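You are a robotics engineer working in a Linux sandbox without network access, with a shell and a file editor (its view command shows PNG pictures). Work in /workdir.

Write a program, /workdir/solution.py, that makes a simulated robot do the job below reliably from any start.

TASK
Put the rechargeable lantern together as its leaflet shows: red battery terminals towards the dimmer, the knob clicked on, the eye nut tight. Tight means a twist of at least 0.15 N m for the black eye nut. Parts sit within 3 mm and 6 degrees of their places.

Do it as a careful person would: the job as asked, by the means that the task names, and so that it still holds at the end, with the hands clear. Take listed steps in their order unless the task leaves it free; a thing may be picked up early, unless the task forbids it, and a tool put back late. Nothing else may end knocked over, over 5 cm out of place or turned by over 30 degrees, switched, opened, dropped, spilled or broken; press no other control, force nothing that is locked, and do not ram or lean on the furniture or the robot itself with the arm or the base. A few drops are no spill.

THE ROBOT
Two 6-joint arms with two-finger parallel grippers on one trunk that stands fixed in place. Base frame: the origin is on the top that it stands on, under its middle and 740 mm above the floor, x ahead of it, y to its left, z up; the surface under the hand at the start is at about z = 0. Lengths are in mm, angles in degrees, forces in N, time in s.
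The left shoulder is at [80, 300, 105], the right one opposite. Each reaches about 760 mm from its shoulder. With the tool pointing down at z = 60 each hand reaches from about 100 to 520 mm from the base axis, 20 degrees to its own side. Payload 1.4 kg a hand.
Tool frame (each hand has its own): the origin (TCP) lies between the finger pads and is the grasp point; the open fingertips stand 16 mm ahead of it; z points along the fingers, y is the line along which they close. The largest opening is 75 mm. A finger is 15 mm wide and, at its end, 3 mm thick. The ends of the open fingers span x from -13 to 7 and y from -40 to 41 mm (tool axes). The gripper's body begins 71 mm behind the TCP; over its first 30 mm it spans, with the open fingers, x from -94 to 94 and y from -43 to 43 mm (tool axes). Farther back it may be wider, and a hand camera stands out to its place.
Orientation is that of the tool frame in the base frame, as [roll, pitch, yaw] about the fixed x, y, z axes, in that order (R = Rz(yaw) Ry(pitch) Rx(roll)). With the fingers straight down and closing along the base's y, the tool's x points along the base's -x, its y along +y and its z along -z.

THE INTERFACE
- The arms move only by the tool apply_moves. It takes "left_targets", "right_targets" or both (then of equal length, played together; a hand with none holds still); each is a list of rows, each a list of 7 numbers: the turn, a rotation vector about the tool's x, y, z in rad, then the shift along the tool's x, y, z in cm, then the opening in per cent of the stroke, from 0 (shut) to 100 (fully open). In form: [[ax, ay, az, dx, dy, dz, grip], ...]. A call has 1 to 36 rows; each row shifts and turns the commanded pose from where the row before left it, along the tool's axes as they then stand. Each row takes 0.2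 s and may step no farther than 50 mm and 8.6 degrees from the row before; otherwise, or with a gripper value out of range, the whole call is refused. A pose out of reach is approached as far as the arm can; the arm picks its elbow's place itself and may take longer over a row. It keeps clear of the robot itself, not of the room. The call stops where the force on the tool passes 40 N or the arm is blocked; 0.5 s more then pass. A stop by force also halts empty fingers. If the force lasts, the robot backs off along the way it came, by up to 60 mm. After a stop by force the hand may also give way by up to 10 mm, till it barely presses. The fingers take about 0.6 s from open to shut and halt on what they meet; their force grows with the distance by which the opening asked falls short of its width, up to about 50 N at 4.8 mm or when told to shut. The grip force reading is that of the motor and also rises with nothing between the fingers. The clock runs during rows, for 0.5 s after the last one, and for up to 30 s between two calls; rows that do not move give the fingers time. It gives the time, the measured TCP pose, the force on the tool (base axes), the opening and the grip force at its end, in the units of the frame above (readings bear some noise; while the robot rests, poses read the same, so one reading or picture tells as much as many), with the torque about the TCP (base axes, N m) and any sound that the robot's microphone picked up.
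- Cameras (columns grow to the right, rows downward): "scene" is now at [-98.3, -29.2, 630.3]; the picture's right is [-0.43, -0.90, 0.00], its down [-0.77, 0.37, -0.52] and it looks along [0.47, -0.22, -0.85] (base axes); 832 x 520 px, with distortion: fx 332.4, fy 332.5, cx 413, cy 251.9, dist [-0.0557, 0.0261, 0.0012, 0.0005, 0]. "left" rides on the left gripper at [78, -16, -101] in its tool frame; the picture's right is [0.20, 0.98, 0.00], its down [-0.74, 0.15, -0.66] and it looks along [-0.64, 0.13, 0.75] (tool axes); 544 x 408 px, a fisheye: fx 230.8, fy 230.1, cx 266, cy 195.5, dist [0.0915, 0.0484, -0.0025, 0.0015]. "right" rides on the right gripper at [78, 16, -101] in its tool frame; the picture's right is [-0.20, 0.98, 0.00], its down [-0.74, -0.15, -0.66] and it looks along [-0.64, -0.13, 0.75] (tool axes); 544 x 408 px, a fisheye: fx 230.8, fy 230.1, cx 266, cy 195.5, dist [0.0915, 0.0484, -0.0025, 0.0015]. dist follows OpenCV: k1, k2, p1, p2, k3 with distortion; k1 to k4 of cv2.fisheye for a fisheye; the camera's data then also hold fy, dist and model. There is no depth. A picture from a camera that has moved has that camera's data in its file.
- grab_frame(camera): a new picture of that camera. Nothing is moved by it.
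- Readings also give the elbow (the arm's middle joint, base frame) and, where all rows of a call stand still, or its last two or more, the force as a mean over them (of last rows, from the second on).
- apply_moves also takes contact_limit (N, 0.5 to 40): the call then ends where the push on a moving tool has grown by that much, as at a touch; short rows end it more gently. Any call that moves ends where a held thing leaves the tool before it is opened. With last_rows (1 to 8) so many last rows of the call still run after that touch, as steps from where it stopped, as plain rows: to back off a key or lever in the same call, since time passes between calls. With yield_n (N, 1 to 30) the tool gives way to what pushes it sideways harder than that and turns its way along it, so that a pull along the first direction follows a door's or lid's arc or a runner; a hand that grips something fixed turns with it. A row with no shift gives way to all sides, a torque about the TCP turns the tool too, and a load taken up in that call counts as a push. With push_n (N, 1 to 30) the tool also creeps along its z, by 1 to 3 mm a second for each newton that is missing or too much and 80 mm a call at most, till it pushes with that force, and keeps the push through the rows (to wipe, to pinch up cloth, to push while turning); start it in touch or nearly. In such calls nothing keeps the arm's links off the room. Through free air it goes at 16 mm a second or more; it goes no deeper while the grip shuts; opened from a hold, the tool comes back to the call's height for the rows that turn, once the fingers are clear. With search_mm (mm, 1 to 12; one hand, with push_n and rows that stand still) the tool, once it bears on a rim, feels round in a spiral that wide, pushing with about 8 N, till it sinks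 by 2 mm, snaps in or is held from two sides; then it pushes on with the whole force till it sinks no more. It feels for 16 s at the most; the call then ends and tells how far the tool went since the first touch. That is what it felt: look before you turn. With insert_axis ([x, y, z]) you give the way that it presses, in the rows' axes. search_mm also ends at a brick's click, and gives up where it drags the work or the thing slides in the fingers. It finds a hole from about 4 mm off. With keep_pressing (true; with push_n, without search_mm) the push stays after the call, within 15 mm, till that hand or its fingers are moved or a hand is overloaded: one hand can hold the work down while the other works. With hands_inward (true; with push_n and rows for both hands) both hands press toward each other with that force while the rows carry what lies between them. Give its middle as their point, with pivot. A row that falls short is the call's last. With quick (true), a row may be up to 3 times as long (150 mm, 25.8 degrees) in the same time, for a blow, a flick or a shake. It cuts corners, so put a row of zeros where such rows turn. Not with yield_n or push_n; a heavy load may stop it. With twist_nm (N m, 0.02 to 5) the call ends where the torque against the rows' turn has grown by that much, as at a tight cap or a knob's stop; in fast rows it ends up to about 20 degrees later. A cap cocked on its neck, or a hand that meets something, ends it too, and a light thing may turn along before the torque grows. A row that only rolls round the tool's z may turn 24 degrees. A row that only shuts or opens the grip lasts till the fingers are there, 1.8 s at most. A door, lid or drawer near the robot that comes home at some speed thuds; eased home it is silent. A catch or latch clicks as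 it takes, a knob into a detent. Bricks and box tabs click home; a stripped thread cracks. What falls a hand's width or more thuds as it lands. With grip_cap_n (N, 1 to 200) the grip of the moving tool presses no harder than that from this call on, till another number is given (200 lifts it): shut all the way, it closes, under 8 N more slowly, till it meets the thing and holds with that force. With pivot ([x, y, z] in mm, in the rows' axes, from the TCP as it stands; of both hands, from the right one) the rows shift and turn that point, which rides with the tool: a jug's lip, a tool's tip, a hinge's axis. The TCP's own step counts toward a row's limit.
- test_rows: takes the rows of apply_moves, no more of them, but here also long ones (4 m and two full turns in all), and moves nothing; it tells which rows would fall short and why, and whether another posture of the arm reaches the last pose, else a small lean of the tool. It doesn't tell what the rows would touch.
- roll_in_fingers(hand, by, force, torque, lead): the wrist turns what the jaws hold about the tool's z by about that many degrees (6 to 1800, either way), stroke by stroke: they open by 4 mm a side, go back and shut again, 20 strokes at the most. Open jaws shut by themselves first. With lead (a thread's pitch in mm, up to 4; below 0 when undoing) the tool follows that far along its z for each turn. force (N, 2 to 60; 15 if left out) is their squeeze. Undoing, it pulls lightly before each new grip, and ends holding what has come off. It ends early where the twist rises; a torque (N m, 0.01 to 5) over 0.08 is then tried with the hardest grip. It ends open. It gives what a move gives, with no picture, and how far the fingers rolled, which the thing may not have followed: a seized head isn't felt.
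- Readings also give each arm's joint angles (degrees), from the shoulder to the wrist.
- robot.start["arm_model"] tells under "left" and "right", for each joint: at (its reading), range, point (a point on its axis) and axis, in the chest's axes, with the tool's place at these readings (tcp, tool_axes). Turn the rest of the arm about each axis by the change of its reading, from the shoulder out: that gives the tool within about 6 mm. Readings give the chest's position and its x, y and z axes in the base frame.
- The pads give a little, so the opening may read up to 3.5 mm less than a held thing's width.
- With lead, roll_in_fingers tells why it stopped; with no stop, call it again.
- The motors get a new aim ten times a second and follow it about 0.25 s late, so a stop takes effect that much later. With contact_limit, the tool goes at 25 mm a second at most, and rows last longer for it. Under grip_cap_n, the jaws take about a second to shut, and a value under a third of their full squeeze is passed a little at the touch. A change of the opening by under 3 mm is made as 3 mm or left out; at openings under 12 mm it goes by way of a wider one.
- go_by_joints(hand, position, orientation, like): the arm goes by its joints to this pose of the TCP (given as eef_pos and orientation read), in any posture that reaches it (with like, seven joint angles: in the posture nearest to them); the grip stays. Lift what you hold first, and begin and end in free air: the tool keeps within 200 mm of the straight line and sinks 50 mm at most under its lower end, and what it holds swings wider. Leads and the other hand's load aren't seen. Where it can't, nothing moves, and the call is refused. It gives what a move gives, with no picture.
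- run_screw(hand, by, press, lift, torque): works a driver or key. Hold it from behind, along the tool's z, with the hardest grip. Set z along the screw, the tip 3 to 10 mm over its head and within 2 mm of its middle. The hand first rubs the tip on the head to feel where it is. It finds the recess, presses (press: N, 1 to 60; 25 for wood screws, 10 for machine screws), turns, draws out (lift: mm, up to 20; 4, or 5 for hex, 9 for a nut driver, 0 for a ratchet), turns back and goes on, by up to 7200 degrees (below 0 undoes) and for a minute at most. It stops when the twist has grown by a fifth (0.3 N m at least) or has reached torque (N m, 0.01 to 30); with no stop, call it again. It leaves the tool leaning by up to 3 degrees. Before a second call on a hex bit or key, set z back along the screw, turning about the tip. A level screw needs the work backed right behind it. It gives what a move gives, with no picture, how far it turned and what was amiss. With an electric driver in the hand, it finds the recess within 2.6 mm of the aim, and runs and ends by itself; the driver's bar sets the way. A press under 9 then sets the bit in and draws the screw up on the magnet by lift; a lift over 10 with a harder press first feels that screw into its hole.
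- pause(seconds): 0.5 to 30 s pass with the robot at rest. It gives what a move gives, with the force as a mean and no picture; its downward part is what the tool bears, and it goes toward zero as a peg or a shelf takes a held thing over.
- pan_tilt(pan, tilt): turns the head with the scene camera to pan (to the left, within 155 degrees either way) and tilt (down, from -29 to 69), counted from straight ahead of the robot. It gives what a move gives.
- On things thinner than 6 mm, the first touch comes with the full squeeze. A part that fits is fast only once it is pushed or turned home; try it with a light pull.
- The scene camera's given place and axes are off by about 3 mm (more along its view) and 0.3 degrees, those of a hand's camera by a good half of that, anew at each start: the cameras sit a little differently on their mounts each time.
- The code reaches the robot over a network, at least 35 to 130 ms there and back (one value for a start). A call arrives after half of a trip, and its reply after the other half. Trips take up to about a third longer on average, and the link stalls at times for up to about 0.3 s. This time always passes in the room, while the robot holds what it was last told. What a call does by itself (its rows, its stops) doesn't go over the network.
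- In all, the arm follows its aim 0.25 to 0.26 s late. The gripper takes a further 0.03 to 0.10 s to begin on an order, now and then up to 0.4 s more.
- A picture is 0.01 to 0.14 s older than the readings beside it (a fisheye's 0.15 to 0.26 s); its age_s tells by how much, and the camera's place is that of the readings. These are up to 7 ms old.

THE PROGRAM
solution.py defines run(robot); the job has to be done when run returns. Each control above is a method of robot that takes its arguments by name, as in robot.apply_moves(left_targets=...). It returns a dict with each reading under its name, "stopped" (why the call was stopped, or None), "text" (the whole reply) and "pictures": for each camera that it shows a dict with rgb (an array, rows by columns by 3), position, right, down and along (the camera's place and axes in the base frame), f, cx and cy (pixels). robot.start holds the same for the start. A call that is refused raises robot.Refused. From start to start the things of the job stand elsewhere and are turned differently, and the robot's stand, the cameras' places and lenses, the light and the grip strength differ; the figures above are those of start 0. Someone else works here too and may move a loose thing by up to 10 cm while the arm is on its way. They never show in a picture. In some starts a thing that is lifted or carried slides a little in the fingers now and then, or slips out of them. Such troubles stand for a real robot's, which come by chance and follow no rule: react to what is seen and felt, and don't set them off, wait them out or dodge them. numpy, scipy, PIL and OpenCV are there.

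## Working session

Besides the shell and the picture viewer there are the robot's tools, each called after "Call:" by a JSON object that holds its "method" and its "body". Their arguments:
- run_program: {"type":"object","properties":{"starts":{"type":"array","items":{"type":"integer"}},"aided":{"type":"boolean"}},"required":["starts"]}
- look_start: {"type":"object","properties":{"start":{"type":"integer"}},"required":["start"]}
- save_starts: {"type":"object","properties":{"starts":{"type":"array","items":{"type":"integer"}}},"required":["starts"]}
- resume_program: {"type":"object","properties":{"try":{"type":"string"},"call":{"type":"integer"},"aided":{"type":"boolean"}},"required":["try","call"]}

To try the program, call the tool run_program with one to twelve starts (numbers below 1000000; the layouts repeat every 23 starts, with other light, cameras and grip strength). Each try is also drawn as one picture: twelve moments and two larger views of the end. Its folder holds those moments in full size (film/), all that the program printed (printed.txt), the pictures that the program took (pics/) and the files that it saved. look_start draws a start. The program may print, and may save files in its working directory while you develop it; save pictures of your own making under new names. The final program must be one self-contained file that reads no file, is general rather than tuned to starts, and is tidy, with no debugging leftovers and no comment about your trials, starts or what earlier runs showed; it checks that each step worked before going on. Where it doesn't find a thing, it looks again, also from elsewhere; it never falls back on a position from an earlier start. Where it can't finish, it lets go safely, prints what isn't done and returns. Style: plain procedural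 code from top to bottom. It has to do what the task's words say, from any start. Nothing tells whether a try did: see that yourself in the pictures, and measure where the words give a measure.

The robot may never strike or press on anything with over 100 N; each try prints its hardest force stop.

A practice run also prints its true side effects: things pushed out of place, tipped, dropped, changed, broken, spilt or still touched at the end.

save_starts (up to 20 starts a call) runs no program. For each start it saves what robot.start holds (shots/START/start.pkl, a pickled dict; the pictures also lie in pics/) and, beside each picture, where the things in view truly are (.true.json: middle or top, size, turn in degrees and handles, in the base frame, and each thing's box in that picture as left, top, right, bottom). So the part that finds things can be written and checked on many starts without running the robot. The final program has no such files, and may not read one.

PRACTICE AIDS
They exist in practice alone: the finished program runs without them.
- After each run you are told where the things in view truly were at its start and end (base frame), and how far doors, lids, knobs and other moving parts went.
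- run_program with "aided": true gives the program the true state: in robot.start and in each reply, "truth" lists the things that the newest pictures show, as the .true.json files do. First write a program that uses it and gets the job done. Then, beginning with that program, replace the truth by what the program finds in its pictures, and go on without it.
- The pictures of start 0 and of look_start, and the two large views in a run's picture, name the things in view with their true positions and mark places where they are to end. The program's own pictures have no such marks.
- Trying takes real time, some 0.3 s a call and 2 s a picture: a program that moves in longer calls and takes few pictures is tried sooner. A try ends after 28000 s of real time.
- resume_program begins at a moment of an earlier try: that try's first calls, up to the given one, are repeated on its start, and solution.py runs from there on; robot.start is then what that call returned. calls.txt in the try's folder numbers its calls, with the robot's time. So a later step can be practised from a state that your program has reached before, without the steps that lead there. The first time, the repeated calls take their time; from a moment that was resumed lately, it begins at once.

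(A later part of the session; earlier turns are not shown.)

Call:
{"method": "run_program", "body": {"starts": [161,162,163,164,165,172,173,176,177,179,180,181], "aided": true}}

```text
start 161: the program ran to its end; ended at 1250 s after 811 calls; force stops 0; side effects: none; picture: runs/031_start161/film.png
truly, at the start (base frame, mm): lantern base middle [373.0, -157.0, 79.0], turned -28.0 degrees; blue battery middle [239.0, -416.0, 17.0], turned 130.0 degrees; blue battery middle [242.0, -190.0, 17.0], turned 73.0 degrees; dimmer switch middle [138.0, -110.0, 27.0], turned -20.0 degrees; lantern deck middle [219.0, 10.0, 18.0], turned -71.0 degrees; reflector ring middle [162.0, -208.0, 7.0], turned 53.0 degrees; lamp column middle [266.0, -491.0, 32.0], turned -122.0 degrees; clear globe middle [618.0, -413.0, 42.0], turned 112.0 degrees; lantern hood middle [370.0, -398.0, 14.0], turned -164.0 degrees; yellow dimmer knob middle [383.0, 6.0, 8.0], turned 29.0 degrees; black eye nut middle [472.0, -308.0, 15.0], turned -68.0 degrees; lantern leaflet middle [571.0, -26.0, 133.0], turned -59.0 degrees
truly, at the end (base frame, mm): lantern base middle [370.0, -157.0, 79.0], turned -32.0 degrees; lantern deck middle [369.0, -156.0, 41.0], turned -32.0 degrees; reflector ring middle [368.0, -156.0, 53.0], turned 11.0 degrees; lamp column middle [369.0, -156.0, 91.0], turned -3.0 degrees; clear globe middle [368.0, -156.0, 89.0], turned -108.0 degrees; lantern hood middle [369.0, -156.0, 138.0], turned -125.0 degrees; yellow dimmer knob middle [350.0, -189.0, 56.0], turned 127.0 degrees; black eye nut middle [370.0, -157.0, 167.0], turned -179.0 degrees; clamp disc middle [-118.0, 642.0, 5.0], turned -59.0 degrees; burnt transformer middle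 [-180.0, 732.0, 14.0], turned -39.0 degrees; scrap tray middle [-202.0, 520.0, 12.0], turned -59.0 degrees; new transformer middle [-292.0, 660.0, 14.0], turned 11.0 degrees
placed 10 cpu 48 real 4014

start 162: the program ran to its end; ended at 1504 s after 910 calls; force stops 0; side effects: none; picture: runs/031_start162/film.png
truly, at the start (base frame, mm): lantern base middle [329.0, -145.0, 79.0], turned -38.0 degrees; blue battery middle [185.0, -75.0, 17.0], turned -179.0 degrees; blue battery middle [227.0, -248.0, 17.0], turned 114.0 degrees; dimmer switch middle [353.0, 90.0, 27.0], turned 57.0 degrees; lantern deck middle [266.0, 37.0, 18.0], turned -48.0 degrees; reflector ring middle [437.0, -316.0, 7.0], turned 83.0 degrees; lamp column middle [607.0, -482.0, 32.0], turned 100.0 degrees; clear globe middle [495.0, -215.0, 42.0], turned 135.0 degrees; lantern hood middle [587.0, -382.0, 14.0], turned -144.0 degrees; yellow dimmer knob middle [87.0, 74.0, 8.0], turned 111.0 degrees; black eye nut middle [475.0, -372.0, 15.0], turned -146.0 degrees; lantern leaflet middle [613.0, -40.0, 133.0], turned -52.0 degrees
truly, at the end (base frame, mm): lantern base middle [328.0, -147.0, 79.0], turned -40.0 degrees; dimmer switch middle [304.0, -176.0, 31.0], turned 140.0 degrees; lantern deck middle [328.0, -147.0, 41.0], turned -40.0 degrees; reflector ring middle [329.0, -147.0, 53.0], turned 121.0 degrees; lamp column middle [329.0, -147.0, 91.0], turned -113.0 degrees; clear globe middle [329.0, -147.0, 89.0], turned 138.0 degrees; lantern hood middle [329.0, -146.0, 138.0], turned -101.0 degrees; yellow dimmer knob middle [304.0, -176.0, 56.0], turned 42.0 degrees; black eye nut middle [328.0, -147.0, 167.0], turned 132.0 degrees; clamp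 disc middle [-178.0, 604.0, 5.0], turned -52.0 degrees; burnt transformer middle [-249.0, 687.0, 14.0], turned -32.0 degrees; scrap tray middle [-248.0, 474.0, 12.0], turned -52.0 degrees
placed 10 cpu 71 real 3962

start 163: the program ran to its end; ended at 1423 s after 917 calls; force stops 0; side effects: none; picture: runs/031_start163/film.png
truly, at the start (base frame, mm): lantern base middle [381.0, -195.0, 79.0], turned -139.0 degrees; blue battery middle [486.0, -279.0, 17.0], turned 77.0 degrees; blue battery middle [490.0, -94.0, 17.0], turned 169.0 degrees; dimmer switch middle [192.0, -137.0, 27.0], turned 43.0 degrees; lantern deck middle [280.0, 182.0, 18.0], turned -22.0 degrees; reflector ring middle [409.0, -317.0, 7.0], turned 26.0 degrees; lamp column middle [395.0, -484.0, 32.0], turned -12.0 degrees; clear globe middle [572.0, -146.0, 42.0], turned 81.0 degrees; lantern hood middle [720.0, -334.0, 14.0], turned 81.0 degrees; yellow dimmer knob middle [127.0, 51.0, 8.0], turned -148.0 degrees; black eye nut middle [314.0, -362.0, 15.0], turned 30.0 degrees; lantern leaflet middle [663.0, -7.0, 133.0], turned -48.0 degrees
truly, at the end (base frame, mm): lantern base middle [381.0, -197.0, 79.0], turned -140.0 degrees; dimmer switch middle [357.0, -168.0, 31.0], turned -141.0 degrees; lantern deck middle [382.0, -197.0, 42.0], turned -141.0 degrees; reflector ring middle [382.0, -198.0, 53.0], turned -85.0 degrees; clear globe middle [382.0, -198.0, 89.0], turned 133.0 degrees; lantern hood middle [382.0, -197.0, 138.0], turned -160.0 degrees; yellow dimmer knob middle [357.0, -168.0, 56.0], turned 3.0 degrees; clamp disc middle [-143.0, 558.0, 5.0], turned -48.0 degrees; burnt transformer middle [-220.0, 636.0, 14.0], turned -28.0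 degrees; scrap tray middle [-204.0, 424.0, 12.0], turned -48.0 degrees; new transformer middle [-317.0, 545.0, 14.0], turned 22.0 degrees; amplifier chassis middle [-444.0, 719.0, 27.0], turned -48.0 degrees
placed 10 cpu 49 real 3874

start 164: the program ran to its end; ended at 1420 s after 890 calls; force stops 0; side effects: none; picture: runs/031_start164/film.png
truly, at the start (base frame, mm): lantern base middle [390.0, -203.0, 79.0], turned -109.0 degrees; blue battery middle [306.0, 88.0, 17.0], turned -70.0 degrees; blue battery middle [249.0, -273.0, 17.0], turned -160.0 degrees; dimmer switch middle [181.0, -210.0, 27.0], turned 148.0 degrees; lantern deck middle [270.0, -60.0, 18.0], turned -59.0 degrees; reflector ring middle [578.0, -339.0, 7.0], turned 14.0 degrees; lamp column middle [356.0, -505.0, 32.0], turned 101.0 degrees; clear globe middle [519.0, -444.0, 42.0], turned -146.0 degrees; lantern hood middle [422.0, -382.0, 14.0], turned 58.0 degrees; yellow dimmer knob middle [74.0, -48.0, 8.0], turned 52.0 degrees; black eye nut middle [250.0, -364.0, 15.0], turned 120.0 degrees; lantern leaflet middle [610.0, -109.0, 133.0], turned -60.0 degrees
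truly, at the end (base frame, mm): lantern base middle [389.0, -205.0, 79.0], turned -112.0 degrees; dimmer switch middle [354.0, -190.0, 31.0], turned -112.0 degrees; lantern deck middle [389.0, -204.0, 41.0], turned -112.0 degrees; reflector ring middle [388.0, -204.0, 53.0], turned 54.0 degrees; lamp column middle [388.0, -204.0, 91.0], turned -101.0 degrees; clear globe middle [388.0, -204.0, 89.0], turned -129.0 degrees; lantern hood middle [389.0, -204.0, 138.0], turned 165.0 degrees; yellow dimmer knob middle [354.0, -190.0, 56.0], turned -117.0 degrees; clamp disc middle [-68.0, 607.0, 5.0], turned -60.0 degrees; burnt transformer middle [-129.0, 699.0, 14.0], turned -40.0 degrees; scrap tray middle [-155.0, 487.0, 12.0], turned -60.0 degrees; new transformer middle [-242.0, 629.0, 14.0], turned 10.0 degrees; amplifier chassis middle [-332.0, 824.0, 27.0], turned -60.0 degrees
placed 10 cpu 52 real 3890

start 165: the program ran to its end; ended at 1404 s after 891 calls; force stops 0; side effects: none; picture: runs/031_start165/film.png
truly, at the start (base frame, mm): lantern base middle [379.0, 8.0, 79.0], turned 116.0 degrees; blue battery middle [521.0, 68.0, 17.0], turned -1.0 degrees; blue battery middle [204.0, -80.0, 17.0], turned -76.0 degrees; dimmer switch middle [460.0, 152.0, 27.0], turned -145.0 degrees; lantern deck middle [317.0, 233.0, 18.0], turned 10.0 degrees; reflector ring middle [494.0, -194.0, 7.0], turned 7.0 degrees; lamp column middle [514.0, -383.0, 32.0], turned 14.0 degrees; clear globe middle [430.0, -122.0, 42.0], turned 44.0 degrees; lantern hood middle [367.0, -311.0, 14.0], turned 141.0 degrees; yellow dimmer knob middle [265.0, 105.0, 8.0], turned -161.0 degrees; black eye nut middle [639.0, -281.0, 15.0], turned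 -172.0 degrees; lantern leaflet middle [673.0, -3.0, 133.0], turned -80.0 degrees
truly, at the end (base frame, mm): lantern base middle [183.0, 36.0, 79.0], turned 158.0 degrees; lantern deck middle [182.0, 35.0, 42.0], turned 158.0 degrees; reflector ring middle [182.0, 35.0, 53.0], turned 25.0 degrees; lamp column middle [182.0, 35.0, 91.0], turned 71.0 degrees; clear globe middle [182.0, 35.0, 89.0], turned 172.0 degrees; lantern hood middle [182.0, 35.0, 138.0], turned 114.0 degrees; yellow dimmer knob middle [197.0, 71.0, 56.0], turned -62.0 degrees; black eye nut middle [183.0, 36.0, 167.0], turned 10.0 degrees; scrap tray middle [158.0, 791.0, 12.0], turned -80.0 degrees; new transformer middle [126.0, 954.0, 14.0], turned -10.0 degrees
placed 10 cpu 49 real 3971

start 172: the program ran to its end; ended at 1387 s after 898 calls; force stops 0; side effects: none; picture: runs/031_start172/film.png
truly, at the start (base frame, mm): lantern base middle [381.0, -149.0, 79.0], turned -54.0 degrees; blue battery middle [476.0, -279.0, 17.0], turned 66.0 degrees; blue battery middle [233.0, -26.0, 17.0], turned -142.0 degrees; dimmer switch middle [244.0, -199.0, 27.0], turned -175.0 degrees; lantern deck middle [325.0, 35.0, 18.0], turned -116.0 degrees; reflector ring middle [588.0, -184.0, 7.0], turned 71.0 degrees; lamp column middle [409.0, -291.0, 32.0], turned 103.0 degrees; clear globe middle [656.0, -350.0, 42.0], turned -127.0 degrees; lantern hood middle [718.0, -261.0, 14.0], turned 8.0 degrees; yellow dimmer knob middle [204.0, 55.0, 8.0], turned -129.0 degrees; black eye nut middle [524.0, -235.0, 15.0], turned -132.0 degrees; lantern leaflet middle [575.0, 67.0, 133.0], turned -39.0 degrees
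truly, at the end (base frame, mm): lantern base middle [379.0, -149.0, 79.0], turned -56.0 degrees; blue battery middle [396.0, -169.0, 22.0], turned -55.0 degrees; lantern deck middle [379.0, -149.0, 42.0], turned -56.0 degrees; reflector ring middle [379.0, -148.0, 54.0], turned 63.0 degrees; lamp column middle [379.0, -149.0, 91.0], turned -161.0 degrees; clear globe middle [379.0, -148.0, 89.0], turned -33.0 degrees; lantern hood middle [379.0, -148.0, 138.0], turned -68.0 degrees; yellow dimmer knob middle [348.0, -170.0, 56.0], turned 161.0 degrees; black eye nut middle [379.0, -149.0, 167.0], turned 33.0 degrees; clamp disc middle [-296.0, 472.0, 5.0], turned -39.0 degrees; burnt transformer middle [-384.0, 537.0, 14.0], turned -19.0 degrees; scrap tray middle [-335.0, 330.0, 12.0], turned -39.0 degrees; new transformer middle [-466.0, 432.0, 14.0], turned 31.0 degrees
placed 10 cpu 54 real 3783

start 173: the program ran to its end; ended at 1522 s after 970 calls; force stops 0; side effects: none; picture: runs/031_start173/film.png
truly, at the start (base frame, mm): lantern base middle [250.0, -228.0, 79.0], turned 128.0 degrees; blue battery middle [416.0, -359.0, 17.0], turned -145.0 degrees; blue battery middle [285.0, -24.0, 17.0], turned -24.0 degrees; dimmer switch middle [388.0, 40.0, 27.0], turned 93.0 degrees; lantern deck middle [409.0, -114.0, 18.0], turned -177.0 degrees; reflector ring middle [563.0, -335.0, 7.0], turned 89.0 degrees; lamp column middle [395.0, -418.0, 32.0], turned -134.0 degrees; clear globe middle [487.0, -475.0, 42.0], turned 47.0 degrees; lantern hood middle [508.0, -225.0, 14.0], turned -132.0 degrees; yellow dimmer knob middle [283.0, 46.0, 8.0], turned 171.0 degrees; black eye nut middle [322.0, -355.0, 15.0], turned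 -139.0 degrees; lantern leaflet middle [576.0, 5.0, 133.0], turned -61.0 degrees
truly, at the end (base frame, mm): lantern base middle [214.0, -557.0, 79.0], turned 125.0 degrees; blue battery middle [197.0, -537.0, 22.0], turned 125.0 degrees; dimmer switch middle [244.0, -536.0, 31.0], turned -55.0 degrees; lantern deck middle [213.0, -557.0, 42.0], turned 123.0 degrees; reflector ring middle [213.0, -556.0, 53.0], turned 23.0 degrees; clear globe middle [213.0, -557.0, 89.0], turned -46.0 degrees; lantern hood middle [213.0, -557.0, 138.0], turned -173.0 degrees; yellow dimmer knob middle [244.0, -536.0, 56.0], turned -124.0 degrees; clamp disc middle [-68.0, 632.0, 5.0], turned -59.0 degrees; burnt transformer middle [-130.0, 723.0, 14.0], turned -39.0 degrees; scrap tray middle [-152.0, 511.0, 12.0], turned -59.0 degrees; new transformer middle [-242.0, 651.0, 14.0], turned 11.0 degrees; amplifier chassis middle [-335.0, 845.0, 27.0], turned -59.0 degrees
placed 10 cpu 74 real 3903

start 176: the program ran to its end; ended at 1354 s after 851 calls; force stops 0; side effects: none; picture: runs/031_start176/film.png
truly, at the start (base frame, mm): lantern base middle [277.0, 8.0, 79.0], turned 33.0 degrees; blue battery middle [344.0, -91.0, 17.0], turned 51.0 degrees; blue battery middle [242.0, 123.0, 17.0], turned 147.0 degrees; dimmer switch middle [149.0, -72.0, 27.0], turned -123.0 degrees; lantern deck middle [156.0, -205.0, 18.0], turned -32.0 degrees; reflector ring middle [396.0, -391.0, 7.0], turned -177.0 degrees; lamp column middle [500.0, -232.0, 32.0], turned -66.0 degrees; clear globe middle [426.0, -255.0, 42.0], turned -68.0 degrees; lantern hood middle [447.0, -510.0, 14.0], turned 126.0 degrees; yellow dimmer knob middle [379.0, -60.0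, 8.0], turned 141.0 degrees; black eye nut middle [480.0, -301.0, 15.0], turned -75.0 degrees; lantern leaflet middle [514.0, 70.0, 133.0], turned -51.0 degrees
truly, at the end (base frame, mm): lantern base middle [279.0, 7.0, 79.0], turned 31.0 degrees; blue battery middle [299.0, 23.0, 21.0], turned 32.0 degrees; blue battery middle [254.0, -4.0, 21.0], turned 32.0 degrees; dimmer switch middle [298.0, -25.0, 31.0], turned -149.0 degrees; lantern deck middle [279.0, 8.0, 42.0], turned 31.0 degrees; reflector ring middle [279.0, 8.0, 54.0], turned 4.0 degrees; lamp column middle [279.0, 7.0, 91.0], turned -44.0 degrees; clear globe middle [279.0, 8.0, 89.0], turned 26.0 degrees; lantern hood middle [279.0, 8.0, 138.0], turned 166.0 degrees; yellow dimmer knob middle [298.0, -25.0, 56.0], turned 173.0 degrees; black eye nut middle [279.0, 7.0, 167.0], turned 94.0 degrees; clamp disc middle [-261.0, 636.0, 5.0], turned -51.0 degrees; burnt transformer middle [-335.0, 717.0, 14.0], turned -31.0 degrees; scrap tray middle [-327.0, 504.0, 12.0], turned -51.0 degrees
placed 10 cpu 62 real 3779

start 177: the program ran to its end; ended at 1521 s after 926 calls; force stops 0; side effects: none; picture: runs/031_start177/film.png
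truly, at the start (base frame, mm): lantern base middle [364.0, -42.0, 79.0], turned 23.0 degrees; blue battery middle [514.0, 24.0, 17.0], turned -160.0 degrees; blue battery middle [235.0, -64.0, 17.0], turned -121.0 degrees; dimmer switch middle [214.0, -8.0, 27.0], turned 7.0 degrees; lantern deck middle [394.0, 336.0, 18.0], turned 84.0 degrees; reflector ring middle [535.0, -138.0, 7.0], turned -50.0 degrees; lamp column middle [532.0, -224.0, 32.0], turned -94.0 degrees; clear globe middle [489.0, -357.0, 42.0], turned 38.0 degrees; lantern hood middle [202.0, -325.0, 14.0], turned 94.0 degrees; yellow dimmer knob middle [414.0, 133.0, 8.0], turned -76.0 degrees; black eye nut middle [357.0, -294.0, 15.0], turned -102.0 degrees; lantern leaflet middle [663.0, 11.0, 133.0], turned -80.0 degrees
truly, at the end (base frame, mm): lantern base middle [364.0, -45.0, 79.0], turned 21.0 degrees; dimmer switch middle [378.0, -80.0, 31.0], turned 21.0 degrees; lantern deck middle [364.0, -45.0, 41.0], turned 21.0 degrees; reflector ring middle [364.0, -45.0, 53.0], turned 89.0 degrees; lamp column middle [363.0, -45.0, 91.0], turned -50.0 degrees; clear globe middle [364.0, -45.0, 89.0], turned 57.0 degrees; lantern hood middle [363.0, -45.0, 138.0], turned 37.0 degrees; yellow dimmer knob middle [378.0, -80.0, 56.0], turned -78.0 degrees; black eye nut middle [364.0, -45.0, 167.0], turned 166.0 degrees; scrap tray middle [145.0, 798.0, 12.0], turned -80.0 degrees; new transformer middle [111.0, 960.0, 14.0], turned -10.0 degrees
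placed 10 cpu 74 real 3860

start 179: the program ran to its end; ended at 1340 s after 847 calls; force stops 0; side effects: none; picture: runs/031_start179/film.png
truly, at the start (base frame, mm): lantern base middle [451.0, -259.0, 79.0], turned 124.0 degrees; blue battery middle [448.0, -88.0, 17.0], turned 124.0 degrees; blue battery middle [526.0, -104.0, 17.0], turned 26.0 degrees; dimmer switch middle [272.0, -16.0, 27.0], turned 150.0 degrees; lantern deck middle [343.0, -113.0, 18.0], turned -151.0 degrees; reflector ring middle [218.0, 43.0, 7.0], turned 44.0 degrees; lamp column middle [327.0, -290.0, 32.0], turned 3.0 degrees; clear globe middle [519.0, -402.0, 42.0], turned -4.0 degrees; lantern hood middle [332.0, -419.0, 14.0], turned -127.0 degrees; yellow dimmer knob middle [126.0, 62.0, 8.0], turned -144.0 degrees; black eye nut middle [588.0, -242.0, 15.0], turned 137.0 degrees; lantern leaflet middle [611.0, 30.0, 133.0], turned -59.0 degrees
truly, at the end (base frame, mm): lantern base middle [448.0, -255.0, 79.0], turned 122.0 degrees; blue battery middle [459.0, -279.0, 21.0], turned 122.0 degrees; blue battery middle [431.0, -235.0, 22.0], turned 122.0 degrees; lantern deck middle [449.0, -256.0, 41.0], turned 122.0 degrees; reflector ring middle [449.0, -255.0, 53.0], turned -23.0 degrees; lamp column middle [449.0, -255.0, 91.0], turned 76.0 degrees; clear globe middle [450.0, -255.0, 89.0], turned -20.0 degrees; lantern hood middle [449.0, -255.0, 138.0], turned -95.0 degrees; yellow dimmer knob middle [480.0, -235.0, 56.0], turned -89.0 degrees; black eye nut middle [448.0, -255.0, 167.0], turned -9.0 degrees; clamp disc middle [-52.0, 687.0, 5.0], turned -59.0 degrees; scrap tray middle [-138.0, 567.0, 12.0], turned -59.0 degrees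; burnt transformer middle [-113.0, 778.0, 14.0], turned -39.0 degrees; new transformer middle [-226.0, 707.0, 14.0], turned 11.0 degrees
placed 10 cpu 44 real 3772

start 180: the program ran to its end; ended at 1569 s after 934 calls; force stops 1, the hardest at 40 N; side effects: none; picture: runs/031_start180/film.png
truly, at the start (base frame, mm): lantern base middle [231.0, -74.0, 79.0], turned 91.0 degrees; blue battery middle [498.0, 130.0, 17.0], turned -113.0 degrees; blue battery middle [368.0, 632.0, 17.0], turned -77.0 degrees; dimmer switch middle [415.0, 562.0, 27.0], turned 113.0 degrees; lantern deck middle [318.0, 426.0, 18.0], turned -71.0 degrees; reflector ring middle [227.0, 247.0, 7.0], turned -134.0 degrees; lamp column middle [380.0, 279.0, 32.0], turned 16.0 degrees; clear globe middle [470.0, -89.0, 42.0], turned 174.0 degrees; lantern hood middle [202.0, 140.0, 14.0], turned -172.0 degrees; yellow dimmer knob middle [264.0, 302.0, 8.0], turned -7.0 degrees; black eye nut middle [406.0, 217.0, 15.0], turned -177.0 degrees; light bulb middle [115.0, -578.0, -73.0], turned 118.0 degrees
truly, at the end (base frame, mm): lantern base middle [231.0, -73.0, 79.0], turned 91.0 degrees; lantern deck middle [232.0, -74.0, 42.0], turned 90.0 degrees; reflector ring middle [232.0, -73.0, 53.0], turned 147.0 degrees; lamp column middle [231.0, -72.0, 91.0], turned 72.0 degrees; clear globe middle [232.0, -73.0, 89.0], turned -166.0 degrees; lantern hood middle [232.0, -73.0, 138.0], turned -171.0 degrees; black eye nut middle [231.0, -73.0, 167.0], turned -115.0 degrees; light bulb middle [115.0, -578.0, -73.0], turned 118.0 degrees
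placed 10 cpu 46 real 4097

start 181: the program ran to its end; ended at 1355 s after 866 calls; force stops 0; side effects: none; picture: runs/031_start181/film.png
truly, at the start (base frame, mm): lantern base middle [554.0, -247.0, 79.0], turned -75.0 degrees; blue battery middle [233.0, -247.0, 17.0], turned -47.0 degrees; blue battery middle [154.0, 138.0, 17.0], turned -103.0 degrees; dimmer switch middle [146.0, -160.0, 27.0], turned 3.0 degrees; lantern deck middle [307.0, -91.0, 18.0], turned 129.0 degrees; reflector ring middle [506.0, -97.0, 7.0], turned -43.0 degrees; lamp column middle [332.0, -255.0, 32.0], turned 96.0 degrees; clear globe middle [445.0, -445.0, 42.0], turned 5.0 degrees; lantern hood middle [615.0, -416.0, 14.0], turned 84.0 degrees; yellow dimmer knob middle [338.0, 74.0, 8.0], turned -53.0 degrees; black eye nut middle [433.0, -107.0, 15.0], turned -123.0 degrees; lantern leaflet middle [589.0, 68.0, 133.0], turned -48.0 degrees
truly, at the end (base frame, mm): lantern base middle [318.0, -418.0, 79.0], turned -73.0 degrees; lantern deck middle [318.0, -418.0, 42.0], turned -72.0 degrees; lamp column middle [318.0, -417.0, 91.0], turned 155.0 degrees; clear globe middle [318.0, -418.0, 89.0], turned 73.0 degrees; lantern hood middle [318.0, -419.0, 138.0], turned 31.0 degrees; yellow dimmer knob middle [282.0, -429.0, 56.0], turned -145.0 degrees; black eye nut middle [318.0, -418.0, 167.0], turned 27.0 degrees; clamp disc middle [-211.0, 599.0, 5.0], turned -48.0 degrees; burnt transformer middle [-289.0, 676.0, 14.0], turned -28.0 degrees; scrap tray middle [-271.0, 464.0, 12.0], turned -48.0 degrees
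placed 10 cpu 48 real 3686
```

```bash
cd /workdir/dev; for s in 161 162 163 164 165 172 173 176 177 179 180 181; do echo "== $s"; grep -E "PRINT|!!" ../runs/031_start$s/log.txt | grep -v "snap\|The lantern is tog" | cut -c1-200 | head -20; grep "turn_nut" ../runs/031_start$s/log.txt | tail -3 | cut -c1-250; done
```

```text
== 161
[ 787]   turn_nut(right,<-0.4,-3.2,22.1,-96>,((0.1,0.1,0.1,0.1,0.0,0.0),(0.0,0.1,0.1,0.0,0.1,0.1),(0.1,0.1,0.1,0.1,0.1,0.1),(0.1,0.1,0.0,0.1,0.1,0.1),(0.1,0.1,0.1,0.0,0.1,0.0),(0.1,0.1,0.1,0.1,0.1,0.1)),9) -> ((0.1,0.1,0.0,0.1,0.1,0.1),0.1) [0.06 0.0
[ 795]   turn_nut(right,<-0.4,-3.2,22.1,-96>,((0.1,0.1,0.1,0.1,0.0,0.0),(0.0,0.1,0.1,0.0,0.1,0.1),(0.1,0.1,0.1,0.1,0.1,0.1),(0.1,0.1,0.0,0.1,0.1,0.1),(0.1,0.1,0.1,0.0,0.1,0.0),(0.1,0.1,0.1,0.1,0.1,0.1)),9) -> ((0.2,0.2,0.3),0.3) [0.18 0.18 0.34] z 17
[ 801]   turn_nut(right,<-0.4,-3.2,22.1,-96>,((0.1,0.1,0.1,0.1,0.0,0.0),(0.0,0.1,0.1,0.0,0.1,0.1),(0.1,0.1,0.1,0.1,0.1,0.1),(0.1,0.1,0.0,0.1,0.1,0.1),(0.1,0.1,0.1,0.0,0.1,0.0),(0.1,0.1,0.1,0.1,0.1,0.1)),9) -> ((0.5),0.4) [0.46] z 172.8 [([370.0, -157
== 162
[ 887]   turn_nut(right,<0.1,-3.3,22.1,-88>,((0.1,0.1,0.1,0.1,0.1,0.1),(0.0,0.1,0.1,0.1,0.1,0.1),(0.1,0.1,0.1,0.1,0.1,0.1),(0.1,0.1,0.0,0.1,0.1,0.1),(0.1,0.1,0.1,0.1,0.1,0.1),(0.1,0.1,0.1,0.1,0.1,0.1)),9) -> ((0.1,0.1,0.1,0.1,0.1,0.1),0.1) [0.09 0.06
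[ 894]   turn_nut(right,<0.1,-3.3,22.1,-88>,((0.1,0.1,0.1,0.1,0.1,0.1),(0.0,0.1,0.1,0.1,0.1,0.1),(0.1,0.1,0.1,0.1,0.1,0.1),(0.1,0.1,0.0,0.1,0.1,0.1),(0.1,0.1,0.1,0.1,0.1,0.1),(0.1,0.1,0.1,0.1,0.1,0.1)),9) -> ((0.1,0.3),0.2) [0.14 0.32] z 172.7 [([328
[ 900]   turn_nut(right,<0.1,-3.3,22.1,-88>,((0.1,0.1,0.1,0.1,0.1,0.1),(0.0,0.1,0.1,0.1,0.1,0.1),(0.1,0.1,0.1,0.1,0.1,0.1),(0.1,0.1,0.0,0.1,0.1,0.1),(0.1,0.1,0.1,0.1,0.1,0.1),(0.1,0.1,0.1,0.1,0.1,0.1)),9) -> ((0.4),0.3) [0.36] z 173.2 [([328.0, -147.
== 163
[ 891]   turn_nut(right,<-0.4,-3.2,22.1,-98>,((0.1,0.1,0.1,0.1,0.1,0.1),(0.1,0.1,0.1,0.1,0.1,0.1),(0.1,0.1,0.1,0.1,0.1,0.1),(0.1,0.1,0.1,0.1,0.1,0.1),(0.1,0.1,0.1,0.1,0.1,0.1),(0.1,0.1,0.1,0.1,0.1,0.1)),9) -> ((0.1,0.1,0.1,0.1,0.1,0.1),-0.0) [0.06 0.
[ 900]   turn_nut(right,<-0.4,-3.2,22.1,-98>,((0.1,0.1,0.1,0.1,0.1,0.1),(0.1,0.1,0.1,0.1,0.1,0.1),(0.1,0.1,0.1,0.1,0.1,0.1),(0.1,0.1,0.1,0.1,0.1,0.1),(0.1,0.1,0.1,0.1,0.1,0.1),(0.1,0.1,0.1,0.1,0.1,0.1)),9) -> ((0.1,0.3,0.2),0.1) [0.12 0.27 0.19] z 17
[ 907]   turn_nut(right,<-0.4,-3.2,22.1,-98>,((0.1,0.1,0.1,0.1,0.1,0.1),(0.1,0.1,0.1,0.1,0.1,0.1),(0.1,0.1,0.1,0.1,0.1,0.1),(0.1,0.1,0.1,0.1,0.1,0.1),(0.1,0.1,0.1,0.1,0.1,0.1),(0.1,0.1,0.1,0.1,0.1,0.1)),13) -> ((0.4),0.3) [0.41] z 172.0 [([381.0, -19
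== 164
[ 867]   turn_nut(right,<-0.5,-3.2,22.1,-99>,((0.1,0.1,0.1,0.1,0.1,0.1),(0.1,0.1,0.1,0.1,0.1,0.1),(0.1,0.1,0.1,0.1,0.1,0.1),(0.1,0.1,0.1,0.1,0.0,0.1),(0.1,0.1,0.1,0.1,0.1,0.1),(0.0,0.1,0.1,0.1,0.1,0.1)),9) -> ((0.2,0.3),0.2) [0.21 0.32] z 174.4 [([38
[ 874]   turn_nut(right,<-0.5,-3.2,22.1,-99>,((0.1,0.1,0.1,0.1,0.1,0.1),(0.1,0.1,0.1,0.1,0.1,0.1),(0.1,0.1,0.1,0.1,0.1,0.1),(0.1,0.1,0.1,0.1,0.0,0.1),(0.1,0.1,0.1,0.1,0.1,0.1),(0.0,0.1,0.1,0.1,0.1,0.1)),9) -> ((0.2,0.3),0.2) [0.25 0.26] z 171.3 [([38
[ 880]   turn_nut(right,<-0.5,-3.2,22.1,-99>,((0.1,0.1,0.1,0.1,0.1,0.1),(0.1,0.1,0.1,0.1,0.1,0.1),(0.1,0.1,0.1,0.1,0.1,0.1),(0.1,0.1,0.1,0.1,0.0,0.1),(0.1,0.1,0.1,0.1,0.1,0.1),(0.0,0.1,0.1,0.1,0.1,0.1)),13) -> ((0.5),0.4) [0.47] z 171.1 [([389.0, -20
== 165
[ 867]   turn_nut(left,<-3.3,0.1,22.1,178>,((0.1,0.1,0.1,0.1,0.0,0.1),(0.1,0.1,0.1,0.1,0.1,0.1),(0.1,0.0,0.1,0.1,0.1,0.1),(0.1,0.1,0.1,0.1,0.1,0.1),(0.1,0.1,0.1,0.1,0.1,0.1),(0.1,0.1,0.1,0.1,0.1,0.1)),9) -> ((0.1,0.1,0.1,0.1,0.1,0.1),0.0) [0.05 0.07 
[ 875]   turn_nut(left,<-3.3,0.1,22.1,178>,((0.1,0.1,0.1,0.1,0.0,0.1),(0.1,0.1,0.1,0.1,0.1,0.1),(0.1,0.0,0.1,0.1,0.1,0.1),(0.1,0.1,0.1,0.1,0.1,0.1),(0.1,0.1,0.1,0.1,0.1,0.1),(0.1,0.1,0.1,0.1,0.1,0.1)),9) -> ((0.2,0.3),0.2) [0.2  0.26] z 173.6 [([183.
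[ 881]   turn_nut(left,<-3.3,0.1,22.1,178>,((0.1,0.1,0.1,0.1,0.0,0.1),(0.1,0.1,0.1,0.1,0.1,0.1),(0.1,0.0,0.1,0.1,0.1,0.1),(0.1,0.1,0.1,0.1,0.1,0.1),(0.1,0.1,0.1,0.1,0.1,0.1),(0.1,0.1,0.1,0.1,0.1,0.1)),13) -> ((0.4),0.3) [0.43] z 172.8 [([183.0, 36.0,
== 172
[ 870]   turn_nut(right,<-0.2,-2.4,22.2,-95>,((0.0,0.1,0.0,0.1,0.0,0.1),(0.1,0.1,0.1,0.1,0.0,0.1),(0.0,0.1,0.1,0.1,0.1,0.1),(0.1,0.1,0.1,0.1,0.1,0.1),(0.0,0.1,0.1,0.1,0.1,0.1),(0.1,0.1,0.1,0.1,0.1,0.1)),9) -> ((0.1,0.1,0.1,0.1,0.1,0.1),0.0) [0.09 0.0
[ 878]   turn_nut(right,<-0.2,-2.4,22.2,-95>,((0.0,0.1,0.0,0.1,0.0,0.1),(0.1,0.1,0.1,0.1,0.0,0.1),(0.0,0.1,0.1,0.1,0.1,0.1),(0.1,0.1,0.1,0.1,0.1,0.1),(0.0,0.1,0.1,0.1,0.1,0.1),(0.1,0.1,0.1,0.1,0.1,0.1)),9) -> ((0.1,0.2),0.2) [0.15 0.24] z 172.6 [([37
[ 888]   turn_nut(right,<-0.2,-2.4,22.2,-95>,((0.0,0.1,0.0,0.1,0.0,0.1),(0.1,0.1,0.1,0.1,0.0,0.1),(0.0,0.1,0.1,0.1,0.1,0.1),(0.1,0.1,0.1,0.1,0.1,0.1),(0.0,0.1,0.1,0.1,0.1,0.1),(0.1,0.1,0.1,0.1,0.1,0.1)),13) -> ((0.3),0.2) [0.29] z 174.5 [([379.0, -14
== 173
[ 119]     !! right hand out of reach, approached as far as the arm can: row 1 (row 1: the arm would meet the robot's body; short by 12.0 mm and 2.0 degrees)
[ 120]     !! right hand out of reach, approached as far as the arm can: row 1 (row 1: the arm would meet the robot's body; short by 30.0 mm and 6.0 degrees)
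[ 121]     !! right hand out of reach, approached as far as the arm can: row 1 (row 1: the arm would meet the robot's body; short by 36.0 mm and 7.0 degrees)
[ 127]   !! right hand out of reach, approached as far as the arm can: row 1 (row 1: the arm would meet the robot's body; short by 4.0 mm and 1.0 degrees)
[ 127] PRINT Trying again: the right hand was stopped: out of reach.
[ 485]   !! stopped in row 7 (right hand): the held thing left the tool; the commanded pose is now the measured one
[ 485] PRINT Trying again: the right hand was stopped: stopped in row 7 (right hand): the held thing left the tool; the commanded pose is now the measured one.
[ 520]   !! stopped in row 10 (right hand): the held thing left the tool; the commanded pose is now the measured one
[ 520] PRINT Trying again: the right hand was stopped: stopped in row 10 (right hand): the held thing left the tool; the commanded pose is now the measured one.
[ 943]   turn_nut(right,<-3.3,0.2,22.1,177>,((0.1,0.1,0.1,0.1,0.1,0.1),(0.0,0.1,0.1,0.1,0.1,0.1),(0.1,0.1,0.1,0.1,0.1,0.1),(0.1,0.1,0.1,0.1,0.1,0.1),(0.1,0.1,0.1,0.1,0.1,0.1),(0.1,0.1,0.1,0.1,0.1,0.1)),9) -> ((0.1,0.1,0.1,0.1,0.1,0.1),0.1) [0.07 0.08
[ 952]   turn_nut(right,<-3.3,0.2,22.1,177>,((0.1,0.1,0.1,0.1,0.1,0.1),(0.0,0.1,0.1,0.1,0.1,0.1),(0.1,0.1,0.1,0.1,0.1,0.1),(0.1,0.1,0.1,0.1,0.1,0.1),(0.1,0.1,0.1,0.1,0.1,0.1),(0.1,0.1,0.1,0.1,0.1,0.1)),9) -> ((0.2,0.4),0.3) [0.23 0.4 ] z 173.4 [([214
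[ 961]   turn_nut(right,<-3.3,0.2,22.1,177>,((0.1,0.1,0.1,0.1,0.1,0.1),(0.0,0.1,0.1,0.1,0.1,0.1),(0.1,0.1,0.1,0.1,0.1,0.1),(0.1,0.1,0.1,0.1,0.1,0.1),(0.1,0.1,0.1,0.1,0.1,0.1),(0.1,0.1,0.1,0.1,0.1,0.1)),9) -> ((0.3),0.3) [0.34] z 174.4 [([214.0, -557.
== 176
[ 827]   turn_nut(right,<1.8,-4.6,21.6,-68>,((0.1,0.1,0.1,0.1,0.1,0.1),(0.1,0.1,0.1,0.1,0.1,0.1),(0.1,0.1,0.1,0.1,0.1,0.1),(0.1,0.1,0.1,0.1,0.1,0.1),(0.1,0.1,0.1,0.1,0.1,0.1),(0.1,0.1,0.1,0.1,0.1,0.1)),9) -> ((0.1,0.1,0.2,0.3),0.2) [0.11 0.07 0.19 0.
[ 835]   turn_nut(right,<1.8,-4.6,21.6,-68>,((0.1,0.1,0.1,0.1,0.1,0.1),(0.1,0.1,0.1,0.1,0.1,0.1),(0.1,0.1,0.1,0.1,0.1,0.1),(0.1,0.1,0.1,0.1,0.1,0.1),(0.1,0.1,0.1,0.1,0.1,0.1),(0.1,0.1,0.1,0.1,0.1,0.1)),9) -> ((0.3,0.3),0.2) [0.29 0.34] z 171.5 [([278
[ 841]   turn_nut(right,<1.8,-4.6,21.6,-68>,((0.1,0.1,0.1,0.1,0.1,0.1),(0.1,0.1,0.1,0.1,0.1,0.1),(0.1,0.1,0.1,0.1,0.1,0.1),(0.1,0.1,0.1,0.1,0.1,0.1),(0.1,0.1,0.1,0.1,0.1,0.1),(0.1,0.1,0.1,0.1,0.1,0.1)),9) -> ((0.3),0.2) [0.34] z 171.7 [([279.0, 7.0, 
== 177
[ 101]   !! stopped in row 8 (right hand): the held thing left the tool; the commanded pose is now the measured one
[ 101] PRINT Trying again: the right hand was stopped: stopped in row 8 (right hand): the held thing left the tool; the commanded pose is now the measured one.
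[ 902]   turn_nut(right,<1.1,-4.8,21.6,-76>,((0.0,0.1,0.1,0.1,0.1,0.1),(0.1,0.1,0.1,0.1,0.1,0.0),(0.1,0.1,0.1,0.1,0.1,0.1),(0.1,0.1,0.1,0.1,0.1,0.1),(0.0,0.1,0.1,0.1,0.1,0.1),(0.1,0.1,0.1,0.1,0.1,0.1)),9) -> ((0.1,0.1,0.1,0.1,0.1,0.1),0.0) [0.05 0.07
[ 910]   turn_nut(right,<1.1,-4.8,21.6,-76>,((0.0,0.1,0.1,0.1,0.1,0.1),(0.1,0.1,0.1,0.1,0.1,0.0),(0.1,0.1,0.1,0.1,0.1,0.1),(0.1,0.1,0.1,0.1,0.1,0.1),(0.0,0.1,0.1,0.1,0.1,0.1),(0.1,0.1,0.1,0.1,0.1,0.1)),9) -> ((0.1,0.2,0.3),0.2) [0.05 0.22 0.34] z 172
[ 916]   turn_nut(right,<1.1,-4.8,21.6,-76>,((0.0,0.1,0.1,0.1,0.1,0.1),(0.1,0.1,0.1,0.1,0.1,0.0),(0.1,0.1,0.1,0.1,0.1,0.1),(0.1,0.1,0.1,0.1,0.1,0.1),(0.0,0.1,0.1,0.1,0.1,0.1),(0.1,0.1,0.1,0.1,0.1,0.1)),9) -> ((0.5),0.4) [0.45] z 172.0 [([364.0, -45.0
== 179
[ 823]   turn_nut(right,<-1.7,-3.7,21.9,-115>,((0.1,0.1,0.0,0.1,0.1,0.1),(0.0,0.1,0.1,0.1,0.0,0.1),(0.1,0.1,0.1,0.0,0.1,0.1),(0.1,0.1,0.1,0.1,0.1,0.1),(0.1,0.1,0.1,0.1,0.1,0.1),(0.1,0.1,0.1,0.1,0.1,0.1)),9) -> ((0.0,0.1,0.0,0.1,0.1,0.1),0.1) [0.01 0.
[ 830]   turn_nut(right,<-1.7,-3.7,21.9,-115>,((0.1,0.1,0.0,0.1,0.1,0.1),(0.0,0.1,0.1,0.1,0.0,0.1),(0.1,0.1,0.1,0.0,0.1,0.1),(0.1,0.1,0.1,0.1,0.1,0.1),(0.1,0.1,0.1,0.1,0.1,0.1),(0.1,0.1,0.1,0.1,0.1,0.1)),9) -> ((0.3,0.3),0.3) [0.26 0.33] z 173.1 [([4
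[ 837]   turn_nut(right,<-1.7,-3.7,21.9,-115>,((0.1,0.1,0.0,0.1,0.1,0.1),(0.0,0.1,0.1,0.1,0.0,0.1),(0.1,0.1,0.1,0.0,0.1,0.1),(0.1,0.1,0.1,0.1,0.1,0.1),(0.1,0.1,0.1,0.1,0.1,0.1),(0.1,0.1,0.1,0.1,0.1,0.1)),9) -> ((0.5),0.4) [0.46] z 172.2 [([448.0, -25
== 180
[ 483]    !! stopped in row 1 (left hand): the force on the tool passed its limit at 40 N (the readings are from after the stop); the commanded pose is now the measured one
[ 909]   turn_nut(right,<1.3,-3.0,22.1,-67>,((0.1,0.0,0.1,0.1,0.1,0.1),(0.1,0.1,0.1,0.1,0.1,0.1),(0.0,0.1,0.1,0.1,0.1,0.0),(0.1,0.1,0.1,0.1,0.1,0.1),(0.0,0.1,0.1,0.1,0.0,0.1),(0.1,0.1,0.1,0.1,0.1,0.1)),9) -> ((0.1,0.1,0.1,0.0,0.1,0.1),0.0) [0.06 0.09
[ 918]   turn_nut(right,<1.3,-3.0,22.1,-67>,((0.1,0.0,0.1,0.1,0.1,0.1),(0.1,0.1,0.1,0.1,0.1,0.1),(0.0,0.1,0.1,0.1,0.1,0.0),(0.1,0.1,0.1,0.1,0.1,0.1),(0.0,0.1,0.1,0.1,0.0,0.1),(0.1,0.1,0.1,0.1,0.1,0.1)),9) -> ((0.2,0.3),0.2) [0.16 0.26] z 172.1 [([231
[ 924]   turn_nut(right,<1.3,-3.0,22.1,-67>,((0.1,0.0,0.1,0.1,0.1,0.1),(0.1,0.1,0.1,0.1,0.1,0.1),(0.0,0.1,0.1,0.1,0.1,0.0),(0.1,0.1,0.1,0.1,0.1,0.1),(0.0,0.1,0.1,0.1,0.0,0.1),(0.1,0.1,0.1,0.1,0.1,0.1)),13) -> ((0.4),0.3) [0.39] z 172.9 [([231.0, -73.
== 181
[ 841]   turn_nut(right,<-2.5,-2.0,22.1,-141>,((0.1,0.1,0.1,0.1,0.1,0.1),(0.1,0.1,0.1,0.1,0.1,0.0),(0.1,0.1,0.1,0.1,0.1,0.1),(0.1,0.1,0.0,0.1,0.1,0.1),(0.1,0.1,0.1,0.1,0.1,0.1),(0.1,0.1,0.1,0.1,0.1,0.1)),9) -> ((0.1,0.0,0.1,0.1,0.1,0.1),0.0) [0.08 0.
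[ 849]   turn_nut(right,<-2.5,-2.0,22.1,-141>,((0.1,0.1,0.1,0.1,0.1,0.1),(0.1,0.1,0.1,0.1,0.1,0.0),(0.1,0.1,0.1,0.1,0.1,0.1),(0.1,0.1,0.0,0.1,0.1,0.1),(0.1,0.1,0.1,0.1,0.1,0.1),(0.1,0.1,0.1,0.1,0.1,0.1)),9) -> ((0.2,0.3),0.3) [0.16 0.33] z 173.8 [([3
[ 856]   turn_nut(right,<-2.5,-2.0,22.1,-141>,((0.1,0.1,0.1,0.1,0.1,0.1),(0.1,0.1,0.1,0.1,0.1,0.0),(0.1,0.1,0.1,0.1,0.1,0.1),(0.1,0.1,0.0,0.1,0.1,0.1),(0.1,0.1,0.1,0.1,0.1,0.1),(0.1,0.1,0.1,0.1,0.1,0.1)),9) -> ((0.3),0.2) [0.32] z 172.9 [([318.0, -41
```

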